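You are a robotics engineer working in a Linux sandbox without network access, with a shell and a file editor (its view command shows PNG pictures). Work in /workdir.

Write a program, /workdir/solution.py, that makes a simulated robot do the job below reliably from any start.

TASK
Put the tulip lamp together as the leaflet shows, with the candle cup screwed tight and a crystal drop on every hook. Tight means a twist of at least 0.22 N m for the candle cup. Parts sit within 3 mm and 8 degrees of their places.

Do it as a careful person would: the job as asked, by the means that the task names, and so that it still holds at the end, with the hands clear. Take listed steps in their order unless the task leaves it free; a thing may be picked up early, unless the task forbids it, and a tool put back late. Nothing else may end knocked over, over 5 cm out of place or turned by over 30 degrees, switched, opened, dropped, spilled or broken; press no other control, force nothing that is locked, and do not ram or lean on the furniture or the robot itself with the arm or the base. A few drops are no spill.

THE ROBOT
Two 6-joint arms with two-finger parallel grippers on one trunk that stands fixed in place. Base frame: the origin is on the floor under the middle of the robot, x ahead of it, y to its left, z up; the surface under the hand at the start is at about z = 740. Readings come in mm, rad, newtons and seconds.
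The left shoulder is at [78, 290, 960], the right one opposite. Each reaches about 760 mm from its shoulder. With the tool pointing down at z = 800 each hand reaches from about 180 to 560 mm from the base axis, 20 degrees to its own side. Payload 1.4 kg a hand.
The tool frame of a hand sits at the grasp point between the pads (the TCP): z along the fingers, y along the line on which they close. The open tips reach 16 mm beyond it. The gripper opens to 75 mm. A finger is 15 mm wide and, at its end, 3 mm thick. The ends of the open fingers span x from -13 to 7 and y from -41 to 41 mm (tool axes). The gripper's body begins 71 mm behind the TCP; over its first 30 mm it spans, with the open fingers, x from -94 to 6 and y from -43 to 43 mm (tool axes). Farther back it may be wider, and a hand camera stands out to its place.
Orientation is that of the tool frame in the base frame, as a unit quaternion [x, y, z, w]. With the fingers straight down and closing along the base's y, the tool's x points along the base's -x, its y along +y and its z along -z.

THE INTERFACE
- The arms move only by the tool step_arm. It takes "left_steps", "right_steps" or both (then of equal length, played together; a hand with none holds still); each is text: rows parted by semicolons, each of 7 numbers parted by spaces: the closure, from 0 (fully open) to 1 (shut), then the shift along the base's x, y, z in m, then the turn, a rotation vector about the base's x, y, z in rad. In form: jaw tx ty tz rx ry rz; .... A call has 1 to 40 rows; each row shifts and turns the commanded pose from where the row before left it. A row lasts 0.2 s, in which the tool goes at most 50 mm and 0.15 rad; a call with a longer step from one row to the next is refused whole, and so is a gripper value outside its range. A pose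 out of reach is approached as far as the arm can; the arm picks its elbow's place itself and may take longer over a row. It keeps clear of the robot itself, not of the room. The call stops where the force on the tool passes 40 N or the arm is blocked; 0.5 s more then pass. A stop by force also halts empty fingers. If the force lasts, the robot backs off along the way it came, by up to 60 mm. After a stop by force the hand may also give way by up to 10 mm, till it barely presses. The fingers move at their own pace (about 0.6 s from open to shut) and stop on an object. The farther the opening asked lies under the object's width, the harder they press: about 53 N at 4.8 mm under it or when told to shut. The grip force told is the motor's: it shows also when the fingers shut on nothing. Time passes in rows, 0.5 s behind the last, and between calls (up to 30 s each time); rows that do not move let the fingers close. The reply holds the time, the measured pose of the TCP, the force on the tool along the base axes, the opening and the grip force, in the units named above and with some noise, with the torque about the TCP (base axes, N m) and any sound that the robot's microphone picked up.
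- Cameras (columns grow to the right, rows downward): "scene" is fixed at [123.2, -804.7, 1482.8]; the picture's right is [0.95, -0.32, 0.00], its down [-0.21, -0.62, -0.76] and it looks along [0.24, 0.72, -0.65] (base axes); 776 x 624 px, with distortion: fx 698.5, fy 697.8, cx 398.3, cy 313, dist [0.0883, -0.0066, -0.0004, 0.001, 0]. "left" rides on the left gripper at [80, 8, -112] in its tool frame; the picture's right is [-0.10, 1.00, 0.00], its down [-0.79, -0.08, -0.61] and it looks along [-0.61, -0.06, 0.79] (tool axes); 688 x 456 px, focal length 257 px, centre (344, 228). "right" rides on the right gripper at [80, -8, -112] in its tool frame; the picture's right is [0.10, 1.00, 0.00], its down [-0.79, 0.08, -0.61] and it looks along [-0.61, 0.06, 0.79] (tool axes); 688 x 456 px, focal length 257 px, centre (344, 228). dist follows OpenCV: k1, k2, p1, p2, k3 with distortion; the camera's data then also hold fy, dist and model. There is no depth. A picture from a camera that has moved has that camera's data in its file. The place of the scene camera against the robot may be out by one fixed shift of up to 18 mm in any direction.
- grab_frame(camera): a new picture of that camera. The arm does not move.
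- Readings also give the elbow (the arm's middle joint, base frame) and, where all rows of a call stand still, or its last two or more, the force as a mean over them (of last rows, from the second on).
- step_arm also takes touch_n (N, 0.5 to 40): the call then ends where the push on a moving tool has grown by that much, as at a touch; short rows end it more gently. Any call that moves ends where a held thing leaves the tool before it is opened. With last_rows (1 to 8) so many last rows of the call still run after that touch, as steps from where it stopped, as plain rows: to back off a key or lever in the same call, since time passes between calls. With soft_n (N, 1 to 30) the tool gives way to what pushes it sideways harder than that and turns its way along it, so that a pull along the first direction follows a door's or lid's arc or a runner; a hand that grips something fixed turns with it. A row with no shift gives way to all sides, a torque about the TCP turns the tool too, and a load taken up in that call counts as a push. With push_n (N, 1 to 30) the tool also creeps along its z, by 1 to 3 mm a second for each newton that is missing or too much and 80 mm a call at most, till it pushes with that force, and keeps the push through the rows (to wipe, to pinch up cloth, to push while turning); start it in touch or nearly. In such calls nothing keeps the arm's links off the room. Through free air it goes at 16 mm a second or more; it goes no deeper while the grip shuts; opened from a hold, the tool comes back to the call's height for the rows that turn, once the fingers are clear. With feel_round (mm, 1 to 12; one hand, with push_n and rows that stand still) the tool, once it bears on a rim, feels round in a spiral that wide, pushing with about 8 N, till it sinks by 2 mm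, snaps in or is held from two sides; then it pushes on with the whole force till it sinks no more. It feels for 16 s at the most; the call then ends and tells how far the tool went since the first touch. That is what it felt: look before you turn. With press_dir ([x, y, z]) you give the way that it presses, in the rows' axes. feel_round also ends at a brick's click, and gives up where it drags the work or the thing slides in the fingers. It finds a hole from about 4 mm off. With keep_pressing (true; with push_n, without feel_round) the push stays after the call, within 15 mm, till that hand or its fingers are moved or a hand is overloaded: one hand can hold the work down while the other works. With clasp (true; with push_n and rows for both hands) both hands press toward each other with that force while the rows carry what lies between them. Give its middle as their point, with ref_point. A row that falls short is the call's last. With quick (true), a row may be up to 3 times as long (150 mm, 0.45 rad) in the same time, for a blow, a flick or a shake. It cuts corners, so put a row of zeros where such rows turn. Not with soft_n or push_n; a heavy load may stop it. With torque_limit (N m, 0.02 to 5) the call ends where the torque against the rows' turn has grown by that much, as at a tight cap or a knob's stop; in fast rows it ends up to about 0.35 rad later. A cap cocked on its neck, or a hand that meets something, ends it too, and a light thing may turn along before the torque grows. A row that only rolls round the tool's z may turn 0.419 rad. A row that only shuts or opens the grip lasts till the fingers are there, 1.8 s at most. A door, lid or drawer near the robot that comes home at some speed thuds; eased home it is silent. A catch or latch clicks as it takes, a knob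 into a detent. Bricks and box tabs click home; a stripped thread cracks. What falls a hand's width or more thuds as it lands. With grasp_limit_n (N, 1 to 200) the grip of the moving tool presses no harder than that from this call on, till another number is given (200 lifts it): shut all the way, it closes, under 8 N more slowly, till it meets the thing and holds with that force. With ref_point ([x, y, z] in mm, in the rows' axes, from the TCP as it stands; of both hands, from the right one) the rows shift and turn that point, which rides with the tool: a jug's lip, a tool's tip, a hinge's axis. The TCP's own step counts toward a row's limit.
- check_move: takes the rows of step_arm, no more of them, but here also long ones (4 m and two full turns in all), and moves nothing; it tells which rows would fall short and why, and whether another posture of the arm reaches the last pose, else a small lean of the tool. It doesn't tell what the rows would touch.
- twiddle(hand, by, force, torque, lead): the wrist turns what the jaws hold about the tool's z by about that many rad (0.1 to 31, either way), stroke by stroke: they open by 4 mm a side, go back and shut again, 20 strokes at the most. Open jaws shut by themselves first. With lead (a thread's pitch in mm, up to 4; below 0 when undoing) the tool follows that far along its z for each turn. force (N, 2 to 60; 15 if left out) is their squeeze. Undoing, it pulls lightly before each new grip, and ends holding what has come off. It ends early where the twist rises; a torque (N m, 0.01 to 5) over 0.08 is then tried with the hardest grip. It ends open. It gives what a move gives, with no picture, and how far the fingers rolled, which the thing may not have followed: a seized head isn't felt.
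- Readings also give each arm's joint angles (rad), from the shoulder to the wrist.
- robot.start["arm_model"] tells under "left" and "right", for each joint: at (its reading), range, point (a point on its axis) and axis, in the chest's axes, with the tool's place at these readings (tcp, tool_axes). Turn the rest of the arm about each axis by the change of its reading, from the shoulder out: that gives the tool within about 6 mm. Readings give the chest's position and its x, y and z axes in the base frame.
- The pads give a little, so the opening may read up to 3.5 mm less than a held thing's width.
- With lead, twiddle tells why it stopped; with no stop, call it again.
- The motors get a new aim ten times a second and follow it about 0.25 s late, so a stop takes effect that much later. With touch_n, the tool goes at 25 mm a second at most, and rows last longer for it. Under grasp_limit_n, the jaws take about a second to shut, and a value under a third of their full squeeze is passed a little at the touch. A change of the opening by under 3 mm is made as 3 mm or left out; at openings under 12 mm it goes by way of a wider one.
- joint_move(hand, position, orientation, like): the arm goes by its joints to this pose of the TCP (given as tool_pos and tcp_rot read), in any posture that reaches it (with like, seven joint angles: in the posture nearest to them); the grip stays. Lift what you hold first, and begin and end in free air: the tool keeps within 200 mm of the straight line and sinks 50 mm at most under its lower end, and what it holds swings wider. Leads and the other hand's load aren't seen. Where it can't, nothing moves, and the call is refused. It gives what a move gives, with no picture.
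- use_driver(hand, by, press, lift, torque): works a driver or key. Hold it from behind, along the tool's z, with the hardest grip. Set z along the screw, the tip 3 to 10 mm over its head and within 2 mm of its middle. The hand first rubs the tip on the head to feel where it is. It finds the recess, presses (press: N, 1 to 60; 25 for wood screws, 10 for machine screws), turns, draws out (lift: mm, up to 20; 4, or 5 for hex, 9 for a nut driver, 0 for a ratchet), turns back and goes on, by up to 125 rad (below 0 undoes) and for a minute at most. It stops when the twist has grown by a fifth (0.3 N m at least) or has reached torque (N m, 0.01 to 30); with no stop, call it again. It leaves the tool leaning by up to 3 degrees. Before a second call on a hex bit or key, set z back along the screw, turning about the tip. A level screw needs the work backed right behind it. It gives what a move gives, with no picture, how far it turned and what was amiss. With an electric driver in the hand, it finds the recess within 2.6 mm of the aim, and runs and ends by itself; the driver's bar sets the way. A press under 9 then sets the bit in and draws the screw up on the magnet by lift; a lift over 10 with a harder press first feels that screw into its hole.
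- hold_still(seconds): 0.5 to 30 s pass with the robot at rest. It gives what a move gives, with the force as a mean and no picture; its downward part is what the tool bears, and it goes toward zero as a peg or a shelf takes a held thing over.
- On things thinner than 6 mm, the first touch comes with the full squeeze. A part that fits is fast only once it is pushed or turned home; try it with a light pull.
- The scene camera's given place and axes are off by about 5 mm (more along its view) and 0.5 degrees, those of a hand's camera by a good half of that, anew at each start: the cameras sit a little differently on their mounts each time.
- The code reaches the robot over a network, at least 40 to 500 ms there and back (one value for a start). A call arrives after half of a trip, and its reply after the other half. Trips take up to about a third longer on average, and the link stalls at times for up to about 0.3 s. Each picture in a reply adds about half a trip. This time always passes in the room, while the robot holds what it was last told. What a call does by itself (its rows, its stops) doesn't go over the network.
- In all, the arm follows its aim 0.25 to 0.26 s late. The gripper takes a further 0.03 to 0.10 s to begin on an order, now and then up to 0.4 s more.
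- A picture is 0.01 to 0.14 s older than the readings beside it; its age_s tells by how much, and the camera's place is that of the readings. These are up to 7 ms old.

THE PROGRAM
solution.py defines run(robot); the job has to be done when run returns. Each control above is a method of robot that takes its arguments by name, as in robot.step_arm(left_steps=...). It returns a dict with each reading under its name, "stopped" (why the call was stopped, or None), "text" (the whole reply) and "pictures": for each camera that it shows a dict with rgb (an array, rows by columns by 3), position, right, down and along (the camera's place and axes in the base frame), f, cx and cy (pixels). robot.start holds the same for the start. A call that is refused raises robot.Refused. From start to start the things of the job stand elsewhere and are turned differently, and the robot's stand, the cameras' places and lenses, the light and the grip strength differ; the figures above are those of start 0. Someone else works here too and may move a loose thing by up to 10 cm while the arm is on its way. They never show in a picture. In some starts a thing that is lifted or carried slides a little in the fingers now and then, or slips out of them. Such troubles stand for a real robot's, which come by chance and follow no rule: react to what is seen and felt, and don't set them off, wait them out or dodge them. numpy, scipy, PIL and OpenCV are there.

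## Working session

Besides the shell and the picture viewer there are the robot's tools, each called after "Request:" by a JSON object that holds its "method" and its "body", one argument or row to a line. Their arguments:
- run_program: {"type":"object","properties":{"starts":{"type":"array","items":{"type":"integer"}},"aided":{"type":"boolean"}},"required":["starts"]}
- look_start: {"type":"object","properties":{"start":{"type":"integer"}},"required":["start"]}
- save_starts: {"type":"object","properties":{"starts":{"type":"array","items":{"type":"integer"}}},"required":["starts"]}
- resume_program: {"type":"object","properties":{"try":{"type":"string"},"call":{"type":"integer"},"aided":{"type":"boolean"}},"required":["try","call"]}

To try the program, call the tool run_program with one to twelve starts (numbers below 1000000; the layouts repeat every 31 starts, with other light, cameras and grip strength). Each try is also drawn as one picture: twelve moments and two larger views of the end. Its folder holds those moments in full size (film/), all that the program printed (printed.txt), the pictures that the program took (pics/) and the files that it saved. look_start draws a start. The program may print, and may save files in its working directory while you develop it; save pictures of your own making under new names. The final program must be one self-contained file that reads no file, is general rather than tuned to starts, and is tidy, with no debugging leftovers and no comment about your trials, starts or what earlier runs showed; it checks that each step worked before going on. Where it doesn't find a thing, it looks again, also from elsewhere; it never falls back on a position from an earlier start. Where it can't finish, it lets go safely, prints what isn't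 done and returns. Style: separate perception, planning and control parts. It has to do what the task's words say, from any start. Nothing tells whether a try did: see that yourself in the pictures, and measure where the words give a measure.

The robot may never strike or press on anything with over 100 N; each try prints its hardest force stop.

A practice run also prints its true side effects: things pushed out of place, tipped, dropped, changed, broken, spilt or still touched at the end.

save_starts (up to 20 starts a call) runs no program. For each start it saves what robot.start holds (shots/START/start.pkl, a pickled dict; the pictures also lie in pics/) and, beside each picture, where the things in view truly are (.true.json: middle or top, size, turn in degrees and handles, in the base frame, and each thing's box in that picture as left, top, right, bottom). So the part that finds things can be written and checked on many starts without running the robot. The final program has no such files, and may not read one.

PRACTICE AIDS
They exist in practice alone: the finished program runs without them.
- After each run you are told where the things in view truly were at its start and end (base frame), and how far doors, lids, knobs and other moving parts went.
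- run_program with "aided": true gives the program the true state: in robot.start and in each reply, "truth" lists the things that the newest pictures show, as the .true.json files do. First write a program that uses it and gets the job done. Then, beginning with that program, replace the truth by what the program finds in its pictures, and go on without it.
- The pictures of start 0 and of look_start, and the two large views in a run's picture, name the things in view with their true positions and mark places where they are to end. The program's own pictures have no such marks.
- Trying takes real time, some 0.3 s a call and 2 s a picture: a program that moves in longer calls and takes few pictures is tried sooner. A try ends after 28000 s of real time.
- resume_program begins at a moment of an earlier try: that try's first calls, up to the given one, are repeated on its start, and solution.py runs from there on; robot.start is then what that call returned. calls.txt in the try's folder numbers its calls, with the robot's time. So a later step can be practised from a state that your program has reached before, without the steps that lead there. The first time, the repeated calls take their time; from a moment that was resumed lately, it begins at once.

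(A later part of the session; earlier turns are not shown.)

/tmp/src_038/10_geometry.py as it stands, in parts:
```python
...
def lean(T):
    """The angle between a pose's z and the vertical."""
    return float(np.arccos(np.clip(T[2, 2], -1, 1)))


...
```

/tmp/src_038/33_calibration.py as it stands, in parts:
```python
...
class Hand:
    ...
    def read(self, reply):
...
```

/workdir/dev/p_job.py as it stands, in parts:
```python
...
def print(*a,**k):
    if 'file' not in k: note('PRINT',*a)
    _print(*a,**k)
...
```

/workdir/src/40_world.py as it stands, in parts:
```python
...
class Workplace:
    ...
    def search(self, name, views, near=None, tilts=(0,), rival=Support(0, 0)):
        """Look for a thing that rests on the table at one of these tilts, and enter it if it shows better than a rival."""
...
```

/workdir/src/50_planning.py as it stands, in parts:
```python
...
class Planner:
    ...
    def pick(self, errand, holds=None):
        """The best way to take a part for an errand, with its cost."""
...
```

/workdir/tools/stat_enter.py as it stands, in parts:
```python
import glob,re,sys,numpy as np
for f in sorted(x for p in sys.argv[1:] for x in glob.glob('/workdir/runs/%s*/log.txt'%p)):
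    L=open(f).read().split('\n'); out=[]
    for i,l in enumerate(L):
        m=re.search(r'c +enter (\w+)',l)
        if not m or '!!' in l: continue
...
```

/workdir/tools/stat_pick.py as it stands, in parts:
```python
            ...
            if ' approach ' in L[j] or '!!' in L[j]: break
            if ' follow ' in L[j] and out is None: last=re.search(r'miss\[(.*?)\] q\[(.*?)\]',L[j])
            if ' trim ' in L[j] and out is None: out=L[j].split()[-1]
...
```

View /workdir/view/m.png

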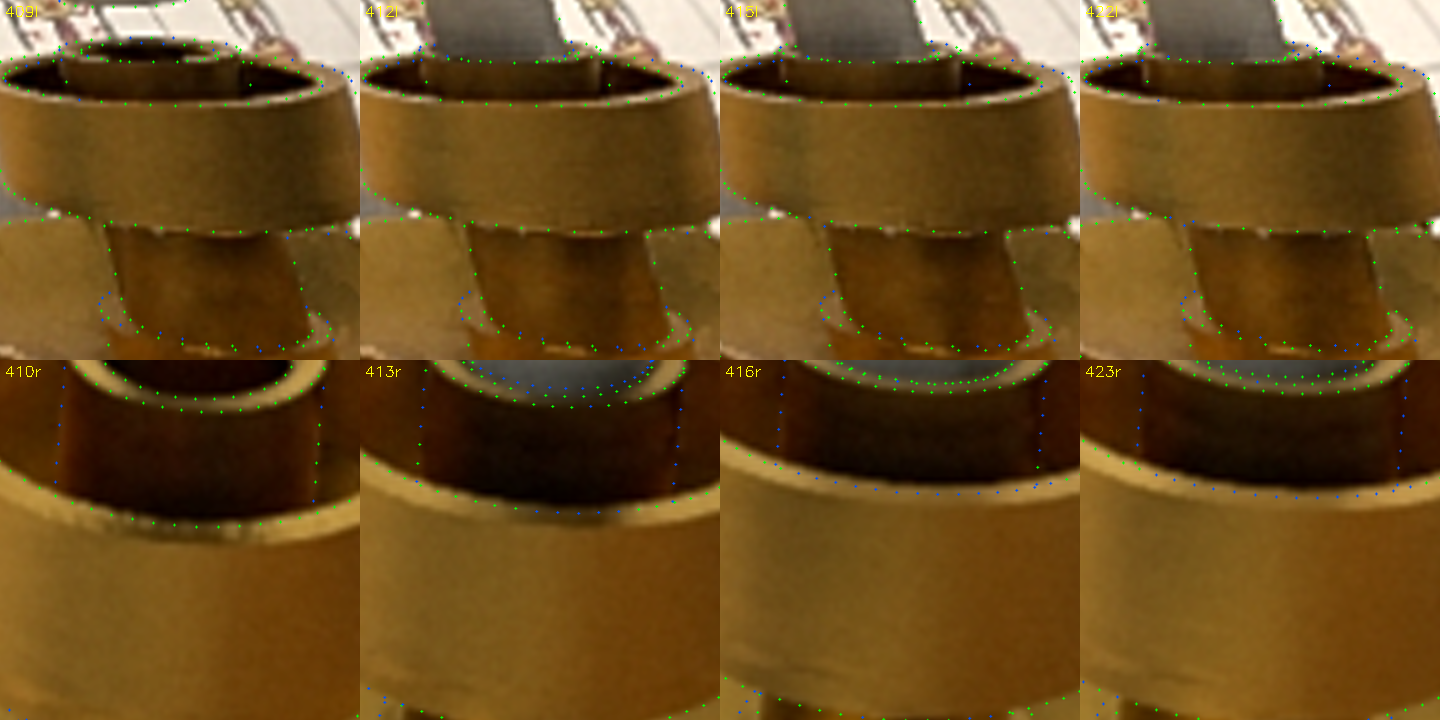

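```bash
cd /workdir && cat > tools/stat_sink.py <<'E'
"stat_sink.py KIND RUNS: first sink of each entry"
import glob,re,sys,numpy as np
kind=sys.argv[1]
for f in sorted(x for p in sys.argv[2:] for x in glob.glob('/workdir/runs/%s*/log.txt'%p)):
    L=open(f).read().split('\n'); pick=''
    for i,l in enumerate(L):
        m=re.search(r'approach %s (Pick\S*)'%kind,l)
        if m: pick=m.group(1)
        if not re.search(r'c +enter '+kind,l) or '!!' in l: continue
        j=next((k for k in range(i+1,len(L)) if 'let_go' in L[k] or '!!' in L[k]),len(L)-1); seg=[y for y in L[i:j] if 'nudge' not in y and 'search' not in y]
        ks=[k for k,(a,b) in enumerate(zip(seg,seg[1:])) if ' trim ' in a and 'follow' in b]
        if not ks: continue
        def look(y):
            m=re.search(r'\| %s\[(.*?)\] lean(\S+)(?: TRUE c\[(.*?)\] z(\S+) t(\d+))?'%kind,y)
            return '[%s] l%s/%s z%s'%(' '.join(m.group(1).split()),m.group(2),m.group(5),m.group(4)) if m else ''
        def fol(y):
            m=re.search(r'miss\[(.*?)\] q\[(.*?)\]',y); return 'miss %s qJ2 %s'%(m.group(1).split()[2],m.group(2).split()[1])
        k=ks[0]; print(f.split('/')[-2][:12].replace('_start','/'),pick[5:-5],'n%d'%len(ks),look(seg[k-1]),'|',fol(seg[k+1]),'|',look(seg[k+2]) if k+2<len(seg) else '','|',fol(seg[k+3]) if k+3<len(seg) and 'follow' in seg[k+3] else '')
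        break
E
python3 tools/stat_sink.py candle 031 039 040 041 042
```

```text
031/101 left,tilt35 n1 [0.9 -0.8 188.7] l0.3/1 z188.0 | miss -0.4 qJ2 1 | [-0.6 -0.2 172.3] l3.6/4 z172.0 | miss -2.3 qJ2 -4
031/105 right,tilt55 n4 [-0.1 0.6 188.4] l0.6/1 z189.0 | miss -2.3 qJ2 4 | [-0. 0.2 176.8] l1.6/1 z175.0 | miss -1.4 qJ2 -2
031/112 left,tilt35 n1 [1.1 -0.4 186.5] l0.2/0 z186.0 | miss -1.7 qJ2 2 | [-0.2 0.2 174.9] l2.8/2 z173.0 | miss -3.7 qJ2 9
031/117 left,tilt35 n1 [0.6 -0.2 187.2] l1.4/2 z186.0 | miss -2.6 qJ2 5 | [-0.5 0. 174.7] l1.0/3 z174.0 | miss -3.5 qJ2 7
031/93 left,tilt25 n1 [0.4 -0.4 188.9] l1.4/1 z188.0 | miss -2.9 qJ2 10 | [-0.4 0. 175.7] l1.2/2 z175.0 | miss -3.7 qJ2 6
031/94 left,tilt15 n1 [1. -0.8 186.9] l0.8/1 z186.0 | miss 0.6 qJ2 -3 | [-0.9 0.3 170.9] l3.5/4 z170.0 | miss -2. qJ2 -1
031/98 left,tilt55 n1 [0.3 0.5 187.1] l0.3/1 z186.0 | miss -1.1 qJ2 1 | [-0.3 -0. 176.5] l0.5/0 z173.0 | miss -5.1 qJ2 1
039/11 left,tilt90 n1 [-0.4 -0.3 181.1] l1.1/1 z182.0 | miss 3.4 qJ2 -11 | [-0.7 0.1 168.6] l2.5/3 z169.0 | miss -2.5 qJ2 -8
039/15 left,tilt35 n1 [0.5 -0.8 185.] l0.7/2 z186.0 | miss -1. qJ2 3 | [-1.5 -1.1 172.9] l3.3/3 z174.0 | miss -1.4 qJ2 2
039/4 left,tilt35 n1 [-0.1 -0.3 185.3] l0.5/1 z184.0 | miss 1. qJ2 -3 | [-0.5 -0.3 171.3] l2.0/2 z171.0 | miss -3.1 qJ2 3
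039/6 right,tilt45 n1 [0.7 0. 186.7] l0.3/0 z186.0 | miss 0.5 qJ2 0 | [-0.1 -0.4 173.3] l2.1/2 z171.0 | miss -4.1 qJ2 5
039/9 right,tilt90 n1 [-0.1 0.2 187.] l2.4/3 z188.0 | miss -3.3 qJ2 5 | [-0.6 -0.4 175.3] l3.4/4 z176.0 | miss -11. qJ2 12
040/131 left,tilt35 n1 [0.9 -0. 187.4] l0.3/0 z187.0 | miss -0.5 qJ2 1 | [-0.9 0.2 173.] l2.3/3 z172.0 | miss -3.1 qJ2 6
040/138 left,tilt45 n1 [0. -0.2 186.7] l0.8/1 z186.0 | miss 0.9 qJ2 -4 | [-0.3 0.2 173.2] l2.8/2 z170.0 | miss -5. qJ2 4
040/140 right,tilt45 n1 [0.3 -0.2 188.4] l0.7/1 z188.0 | miss -0.9 qJ2 3 | [-0.1 -0.4 173.] l1.5/1 z173.0 | miss -2.7 qJ2 1
040/141 left,tilt35 n1 [0.6 0.2 185.6] l1.3/1 z186.0 | miss 0.6 qJ2 -2 | [-0.1 0.3 171.6] l1.7/2 z172.0 | miss -2.1 qJ2 -3
040/142 left,tilt55 n1 [-0. 0.2 185.3] l1.5/2 z186.0 | miss 3.1 qJ2 -9 | [-1. 1. 168.6] l3.9/4 z169.0 | miss -0.7 qJ2 -6
040/144 left,tilt35 n1 [0.8 -0.4 189.5] l1.1/0 z190.0 | miss -4. qJ2 10 | [-0.4 0.2 176.4] l1.8/2 z176.0 | miss -1.9 qJ2 3
040/146 right,tilt35 n1 [0.6 0.2 188.5] l0.8/1 z188.0 | miss -0.6 qJ2 3 | [-0.5 -0.6 172.7] l1.5/1 z173.0 | miss -1.9 qJ2 0
041/149 left,tilt35 n1 [0.7 -1. 188.2] l1.9/1 z188.0 | miss -1. qJ2 2 | [-0. -0.4 173.4] l1.0/3 z173.0 | miss -3.2 qJ2 6
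041/150 left,tilt35 n1 [0.6 0.1 186.1] l0.7/0 z184.0 | miss 0.2 qJ2 0 | [0.2 0.5 170.9] l2.2/2 z170.0 | miss -2.9 qJ2 5
041/151 left,tilt35 n1 [0.7 -0.6 186.] l1.5/1 z184.0 | miss -0.5 qJ2 0 | [0. -0.2 172.7] l0.8/2 z171.0 | miss -4.3 qJ2 3
041/152 left,tilt35 n1 [0.5 -0.6 190.4] l1.3/0 z190.0 | miss -2.4 qJ2 4 | [0.1 0.1 174.4] l1.0/2 z174.0 | miss -3.2 qJ2 0
041/153 left,tilt65 n1 [1. -0.7 188.] l0.5/1 z188.0 | miss 0.9 qJ2 0 | [-0.9 0.5 169.5] l4.0/3 z171.0 | miss -0.9 qJ2 6
041/154 left,tilt35 n1 [0.6 -0.3 188.7] l0.4/0 z188.0 | miss 0.8 qJ2 -4 | [-0.7 0.3 172.5] l2.9/3 z170.0 | miss -4.2 qJ2 1
041/176 right,tilt55 n1 [0.8 0.1 187.4] l0.6/0 z187.0 | miss -0.1 qJ2 0 | [-0.2 -0.4 171.6] l1.6/2 z171.0 | miss -3.1 qJ2 7
042/155 left,tilt25 n1 [0.7 -0.5 187.2] l1.2/2 z187.0 | miss -6.1 qJ2 16 | [0.1 -0.1 179.6] l0.8/2 z178.0 | miss -4.4 qJ2 13
042/160 left,tilt45 n1 [-0.3 -0.5 185.4] l0.3/0 z184.0 | miss -6.6 qJ2 11 | [0. -0.1 180.8] l0.9/1 z176.0 | miss -1.2 qJ2 1
042/162 left,tilt35 n1 [0.7 -0.9 187.5] l0.3/0 z187.0 | miss -3.2 qJ2 9 | [-0.7 -0. 176.] l1.9/2 z175.0 | miss -3.3 qJ2 5
042/163 left,tilt25 n1 [0.2 -0.6 189.7] l0.2/1 z189.0 | miss -0.9 qJ2 4 | [-0.3 0.1 173.5] l4.0/4 z172.0 | miss -2.7 qJ2 1
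042/167 right,tilt55 n6 [0.4 0.1 188.4] l0.5/0 z189.0 | miss -4.8 qJ2 9 | [-0. -0.4 179.7] l1.4/1 z178.0 | miss -12.3 qJ2 20
042/174 left,tilt35 n1 [0.4 0. 183.3] l6.3/1 z186.0 | miss -6.1 qJ2 13 | [-2. 1.5 177.2] l2.9/3 z180.0 | miss -0.2 qJ2 -3
042/179 left,tilt25 n1 [0.5 -0.3 187.1] l0.9/1 z186.0 | miss -2.1 qJ2 4 | [-0.5 -0. 174.5] l2.0/3 z173.0 | miss -4. qJ2 5
042/185 left,tilt35 n1 [1. -0.6 185.8] l0.7/0 z185.0 | miss -1.6 qJ2 5 | [-0. -0. 175.] l1.8/2 z173.0 | miss -4.4 qJ2 6
```

```bash
cd /workdir && cat > dev/x_candle.py <<'E'
import numpy as np
def show(robot,tag,r=None):
    g=robot.grab_frame(camera='left'); t=g['truth']; t=t.get('things',t) if isinstance(t,dict) else t
    F=[x for x in t if x['name']=='lamp foot'][0]; c=[x for x in t if x['name']=='stub candle'][0]
    print(tag,'c',np.array(c['centre'][:2])-F['centre'][:2],'z',c['foot_top_z'][0]-740,'tilt',c['tilt'],'foot',F['centre'],F['tilt'],'tool',g['right_tool_pos'],'F',g['right_wrist_force'],'open',g['right_opening'])
def run(robot):
    show(robot,'start')
    if MODE=='open':
        robot.step_arm(right_steps='0.66 0 0 0 0 0 0;'*4+'0.66 0 0 0 0 0 0'); show(robot,'opened')
        robot.hold_still(seconds=2); show(robot,'later')
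    if MODE=='push':
        for k in range(6):
            robot.step_arm(right_steps='1 0 0 -0.002 0 0 0;1 0 0 -0.002 0 0 0;1 0 0 0 0 0 0'); show(robot,'pushed %d'%(4*k+4))
E
(cat dev/x_candle.py; echo "MODE='push'") > solution.py
```

```text
(no output)
```

Request:
{"method": "resume_program", "body": {
  "try": "042_start167",
  "call": 416,
  "aided": true
}}

```text
start 167: the program crashed; ended at 942 s after 1 calls; force stops 0; side effects: ll candle is still touched; picture: runs/043_start167/film.png
truly, at the start (base frame, mm): lamp foot middle [543.0, -15.0, 816.0], turned -105.0 degrees; lamp stem middle [378.0, 201.0, 790.0], turned 13.0 degrees; drip dish middle [361.0, -30.0, 747.0], turned 23.0 degrees; crystal drop middle [385.0, -200.0, 782.0], turned -19.0 degrees; crystal drop middle [362.0, -266.0, 782.0], turned -19.0 degrees; crystal drop middle [339.0, -332.0, 782.0], turned -19.0 degrees; crystal drop middle [451.0, -223.0, 782.0], turned -19.0 degrees; crystal drop middle [428.0, -289.0, 782.0], turned -19.0 degrees; crystal drop middle [405.0, -355.0, 782.0], turned -19.0 degrees; stub candle middle [642.0, 12.0, 780.0], turned 172.0 degrees; tulip shade middle [641.0, 184.0, 801.0], turned 107.0 degrees; candle cup middle [368.0, 313.0, 760.0], turned -29.0 degrees; prism rack middle [395.0, -278.0, 754.0], turned -109.0 degrees; candle block middle [460.0, 340.0, 752.0], turned -90.0 degrees
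truly, at the end (base frame, mm): lamp foot middle [424.0, 114.0, 816.0], turned -49.0 degrees; lamp stem middle [424.0, 114.0, 820.0], turned 53.0 degrees; drip dish middle [424.0, 114.0, 877.0], turned 52.0 degrees; crystal drop middle [460.0, 159.0, 839.0], turned -127.0 degrees; crystal drop middle [482.0, 106.0, 839.0], turned 175.0 degrees; crystal drop middle [403.0, 168.0, 839.0], turned -62.0 degrees; crystal drop middle [446.0, 60.0, 839.0], turned 111.0 degrees; crystal drop middle [389.0, 68.0, 839.0], turned 52.0 degrees; crystal drop middle [367.0, 122.0, 839.0], turned -7.0 degrees; stub candle middle [424.0, 114.0, 956.0], turned -176.0 degrees; tulip shade middle [641.0, 184.0, 801.0], turned 107.0 degrees; candle cup middle [424.0, 114.0, 900.0], turned -37.0 degrees; candle block middle [460.0, 340.0, 752.0], turned -90.0 degrees; prism rack middle [394.0, -277.0, 754.0], turned -109.0 degrees
Traceback (most recent call last):
  File "solution.py", line 7, in run
    show(robot,'start')
    ~~~~^^^^^^^^^^^^^^^
  File "solution.py", line 5, in show
    print(tag,'c',np.array(c['centre'][:2])-F['centre'][:2],'z',c['foot_top_z'][0]-740,'tilt',c['tilt'],'foot',F['centre'],F['tilt'],'tool',g['right_tool_pos'],'F',g['right_wrist_force'],'open',g['right_opening'])
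                                                                                                                                            ~^^^^^^^^^^^^^^^^^^
KeyError: 'right_tool_pos'
```

```bash
cd /workdir; wc -l src/*.py; ls
```

```text
    22 src/00_head.py
   110 src/10_geometry.py
   245 src/20_shapes.py
    77 src/25_parts.py
   141 src/27_robot.py
   288 src/30_vision.py
   130 src/33_calibration.py
   157 src/35_search.py
   316 src/40_world.py
   555 src/50_planning.py
   168 src/60_control.py
   298 src/70_skills.py
   266 src/80_job.py
  2773 total
build.sh
dev
mk.sh
pics
runs
shots
solution.py
src
start0
tools
view
```

```bash
cd /workdir; cat src/80_job.py
```

```text
# ======================================================================
# The job
# ======================================================================

class Assembly(Worker):
    """The steps of the leaflet."""

    HOVER = 7.0
    TRIES = [(0, 0, 0)] * 2 + [2.2 * level(k * np.pi / 2) for k in (0, 2, 1, 3)]       # how far off the axis to aim
    TIGHT, AMPLY_TIGHT = 0.33, 0.45     # N m over the wrist's own friction; 0.22 is asked for

    def on_axis(self, height, turn=0.0):
        return self.place.pose("foot") @ upright(0, 0, turn, height)

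    def set_foot(self):
        if self.place.holder("foot"):
            self.put_aside(self.place.holder("foot"))
        spot = self.planner.lamp_spot()
        if spot is None:
            raise Trouble("there is no place to build the lamp")
        if np.linalg.norm(spot - self.place.pose("foot")[:3, 3]) > 20:
            errand = self.planner.onto_table("foot", spot)
            self.set_down(errand, self.pick_up(errand))

    def situation(self, hand):
        """Where two opposite points of the lamp are, and where on its part a hand holds."""
        return np.vstack([apply(self.place.pose("foot"), [(50, 0, 0), (-50, 0, 0)]), inverse(hand.held.frame.local())[:3, 3]])

    def look_at_lamp(self, hand, planned):
        """Look with both cameras; the situation must still be about the one planned for."""
        support = self.look(self.place.hands, "foot")
        *moved, slid = np.linalg.norm(self.situation(hand) - planned, axis=1)
        if not support["foot"].sure() or max(moved) > 15:
            raise Trouble("the lamp has been moved")
        if support[hand.held.name].doubtful() or slid > 10:
            raise Trouble(f"the {hand.held.name} doesn't sit in the hand as it should")

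    # ---- parts that go on the lamp's axis

    def fit(self, name):
        """Put a part on the lamp and see that it sits there."""
        place, seat = self.place, THREAD_START if name == "cup" else SEATS[name]
        if not self.sits(name, seat):
            hand, turn = self.bring(name)
            self.enter(name, hand, turn)
            self.reach(hand, self.tool_with(hand, self.on_axis(seat - 2, turn)), speed=50.0, free=False)
            self.let_go(hand, "foot", (1, 1, 3, 0.02, 0.02, 0.05))
            if not (self.sees(name) and self.sits(name, seat)):
                raise Trouble(f"the {name} doesn't sit in its place")

    def sits(self, name, seat):
        T = inverse(self.on_axis(seat)) @ self.place.pose(name)
        return (name in self.place.carried_by("foot") and np.hypot(*T[:2, 3]) < 3 and -5 < T[2, 3] < 3.5
                and lean(T) < 6 * DEG)

    def bring(self, name):
        """Take a part and hold it over the lamp, watched by the other hand. Returns the hand and the part's turn."""
        self.make_handy(name)
        hand = self.pick_up(self.planner.onto_lamp(name))
        way = self.carry(self.planner.onto_lamp(name), hand)
        self.watch(hand, [self.on_axis(ENTRIES[name] + z)[:3, 3] for z in (-25, -5, 10, 30)], way)
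        return hand, heading((inverse(self.place.pose("foot")) @ way.goal)[:, 0])

    def enter(self, name, hand, turn):
        """Line a held part up with the lamp's axis and lower it a little past the entry."""
        place, planned, entry = self.place, self.situation(hand), ENTRIES[name]
        self.look_at_lamp(hand, planned)
        for aside in self.TRIES:
            heights = [z + self.HOVER for z in (TOPS[name], entry) if TABLE_Z + z < place.pose(name)[2, 3]]
            self.reach(hand, *(self.tool_with(hand, self.on_axis(z, turn)) for z in heights + [entry + self.HOVER]), speed=50.0)
            for _ in range(3):
                self.look_at_lamp(hand, planned)
                before, sinking = hand.q, hand.point_jacobian(place.pose(name)[:3, 3])[:, 1]
                self.trim(hand, hand.held.frame.local()[:3, 3], apply(self.on_axis(entry), aside), unit(sinking), 0.5)
                if np.abs(hand.q - before).max() < 0.004:
                    break
            sink = (entry - 8 + TABLE_Z - place.pose(name)[2, 3]) / sinking[2]
            self.motion.follow(hand, [hand.q + [0, sink, 0, 0, 0, 0]], 20.0, free=False)
            if self.has_entered(name, hand, planned):
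                return
            self.reach(hand, self.tool_with(hand, self.on_axis(entry - 14, turn)), speed=20.0, free=False)
            if self.has_entered(name, hand, planned):
                return
        raise Trouble(f"the {name} doesn't go on")

    def has_entered(self, name, hand, planned):
        self.look_at_lamp(hand, planned)
        offset = (inverse(self.on_axis(ENTRIES[name])) @ self.place.pose(name))[:3, 3]
        return offset[2] < -3.5 and np.hypot(*offset[:2]) < 5

    # ---- turning the cup

    def get_round_cup(self, angle):
        """Bring a hand to the cup to turn it. Returns the hand, the turn it is at and the stroke it can make."""
        place = self.place
        for _ in range(3):
            plan = self.planner.turning(angle)
            if plan is None:
                raise Trouble("no hand can turn the cup")
            hand, hold, start, stroke = plan
            tools = [on_cup(place.pose("cup"), hold, turn) for turn in np.linspace(start, start - stroke, 5)]
            if self.approach("foot", Pick(hand, hold, inverse(place.pose("foot")) @ tools[0]), tools[1:]):
                return hand, start, stroke
        raise Trouble("the lamp keeps being moved")

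    def swing(self, hand, start, end, speed=300.0, free=False):
        """Take the hand round the cup from one turn to another."""
        T = self.place.pose("cup")
        turns = np.linspace(start, end, int(abs(end - start) / 0.1) + 2)[1:]
        self.reach(hand, *(on_cup(T, hand.hold, turn) for turn in turns), speed=speed, free=free)

    def grip_cup(self, hand):
        self.motion.jaws(hand, 0)
        if not hand.grips():
            raise Trouble("the fingers missed the cup")

    def release_cup(self, hand, turned_by):
        """Open the fingers and see how the lamp stands. Returns how far it has turned more than expected."""
        place, expected = self.place, self.place.pose("foot") @ upright(0, 0, turned_by, 0)
        dragged = upright(*apply(hand.tool() @ inverse(hand.hold.tool), CUP_GRIP * UP)[:2], heading(expected[:, 0]))
        self.motion.jaws(hand, hand.hold.opening)
        views = [place.view(hand)]
        T = place.best_pose("foot", [expected, dragged], standing(5, 0.1), views)[0]
        place.stand("foot", place.best_turn("foot", T, views)[0], 2.0)
        place.loosen("cup", (0, 0, 1, 0, 0, 0))
        if not place.refine(views, (5, 3, 2))["foot"].sure():
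            raise Trouble("the lamp isn't where the fingers left it")
        return wrap(heading(place.pose("foot")[:, 0]) - heading(expected[:, 0]))

    def screw_cup(self):
        """Run the cup down till the lamp turns along; then bear down on it and tighten it."""
        hand, start, stroke = self.get_round_cup(210 * DEG)
        end, twists = start - stroke, []
        for count in range(int(12 * np.pi / stroke)):
            if count:
                self.swing(hand, end, start, free=True)
            self.grip_cup(hand)
            self.swing(hand, start, end)
            twists.append(self.motion.twist(hand))
            dragged = abs(self.release_cup(hand, 0.0)) > 10 * DEG
            if (dragged or twists[-1] > np.median(twists) + 0.09) and count * stroke > 3 * np.pi:
                self.swing(hand, end, start - stroke / 4, free=True)
                if self.tighten(hand, start - stroke / 4, end, min(np.median(twists), 0.15)):
                    self.withdraw(hand, 40)
                    return
        raise Trouble("the cup doesn't get tight")

    def tighten(self, hand, start, end, friction):
        self.grip_cup(hand)
        turns, twist = np.arange(start, end, -8 * DEG), 0.0
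        for k, (before, after) in enumerate(zip(turns, turns[1:])):
            if k in (0, 5):
                self.motion.bear_down(hand, 18 if k == 0 else 26)
            self.swing(hand, before, after, speed=100.0)
            twist = max(twist, self.motion.twist(hand) - friction)
            if twist > self.AMPLY_TIGHT:
                break
        self.motion.bear_down(hand, 0)
        self.release_cup(hand, 0.0)
        return twist > self.TIGHT

    def turn_lamp(self, angle):
        """Turn the whole lamp clockwise, the way that tightens the cup."""
        while angle > 12 * DEG:
            hand, start, stroke = self.get_round_cup(angle)
            self.grip_cup(hand)
            self.swing(hand, start, start - stroke, speed=100.0)
            self.release_cup(hand, -stroke)
            self.withdraw(hand, 40)
            angle -= stroke

    # ---- drops

    def hang(self, name):
        """Hang a drop on a free hook and see that it hangs there."""
        place, planner = self.place, self.planner
        if name in place.carried_by("dish"):
            return
        if not place.holder(name):
            self.make_handy(name)
            self.turn_lamp(planner.turn_for(name))
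        hand = self.pick_up(planner.onto_hook(name, map(place.hook, place.free_hooks())))
        way = self.carry(planner.onto_hook(name, map(place.hook, place.free_hooks())), hand)
        number, planned, (valley, tip) = place.hook_near(way.goal), self.situation(hand), HOOK[1:]
        attitude = (inverse(place.hook(number)) @ way.goal)[:3, :3]

        def eye_at(point):
            return self.tool_with(hand, at_hook(place.hook(number), attitude, point))
        self.watch(hand, apply(place.hook(number), [(r, 0, z) for r, z in (valley, tip, tip + (8, 0), valley - (0, 25))]), way)
        self.look_at_lamp(hand, planned)
        self.reach(hand, eye_at(tip + (7, 1)), speed=40.0)
        self.look_at_lamp(hand, planned)
        eye, hook = apply(hand.held.frame.local(), EYE_HEIGHT * UP), place.hook(number)
        self.trim(hand, eye, apply(hook, (tip[0], 0, tip[1])), hook[:3, 0], 1.2)
        self.reach(hand, eye_at(tip + (-3, -1)), eye_at(valley + (0.5, 1)), speed=25.0)
        self.look_at_lamp(hand, planned)
        if not place.is_threaded(name):
            raise Trouble(f"the {name} has missed its hook")
        self.reach(hand, eye_at(valley - (0, EYE_PLAY)), speed=25.0)
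        self.let_go(hand, "dish", loose(2, 0.05))
        place.hang(name, number, heading(attitude[:, 0]))
        support = self.look(place.hands, name)
        if not convincing(name, place.pose(name), support[name]):
            raise Trouble(f"the {name} doesn't hang on its hook")
        for other in place.carried_by("dish"):
            if support[other].total > 80 and support[other].share() < 0.33:
                self.seek(other)

    # ---- the whole

    def steps(self):
        """Each step's words, what does it, and the thing that it is about."""
        yield "look over the table", self.survey, None
        yield "stand the foot", self.set_foot, "foot"
        for name in ("stem", "dish", "cup"):
            yield f"put the {name} on", partial(self.fit, name), name
        yield "screw the cup tight", self.screw_cup, "cup"
        while self.place.unhung():
            name = self.planner.next_drop()[0]
            yield "hang the drops", partial(self.hang, name), name
        for name in ("candle", "shade"):
            yield f"put the {name} in", partial(self.fit, name), name

    def recover(self, name):
        """After a step went wrong, get the hands free and find the lamp and the step's things again."""
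        place = self.place
        self.back_out()
        for each in dict.fromkeys(self.handled + [name, "foot"]) if name else ():
            hand = place.holder(each)
            if hand is None:
                self.seek(each)
            elif not (self.sees(each) and each == name):
                self.put_aside(hand)

    def persist(self, step, name, attempts=6):
        """Do a step, starting it anew if it goes wrong. Returns whether it got done."""
        self.handled = []
        for attempt in range(attempts):
            try:
                if attempt:
                    self.recover(name)
                step()
                return True
            except (Trouble, self.motion.robot.Refused) as trouble:
                print(f"Trouble: {trouble}")
        return False

    def leave(self):
        """End with empty hands, clear of everything."""
        self.back_out()
        for hand in self.place.hands:
            if hand.held:
                self.put_aside(hand)
        for hand in self.place.hands:
            self.park(hand)


def run(robot):
    assembly = Assembly(robot)
    for words, step, name in assembly.steps():
        if not assembly.persist(step, name):
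            print(f"Not done: {words}, and all that comes after it in the leaflet.")
            break
    else:
        print("The lamp is together.")
    assembly.persist(assembly.leave, None, 2)
```

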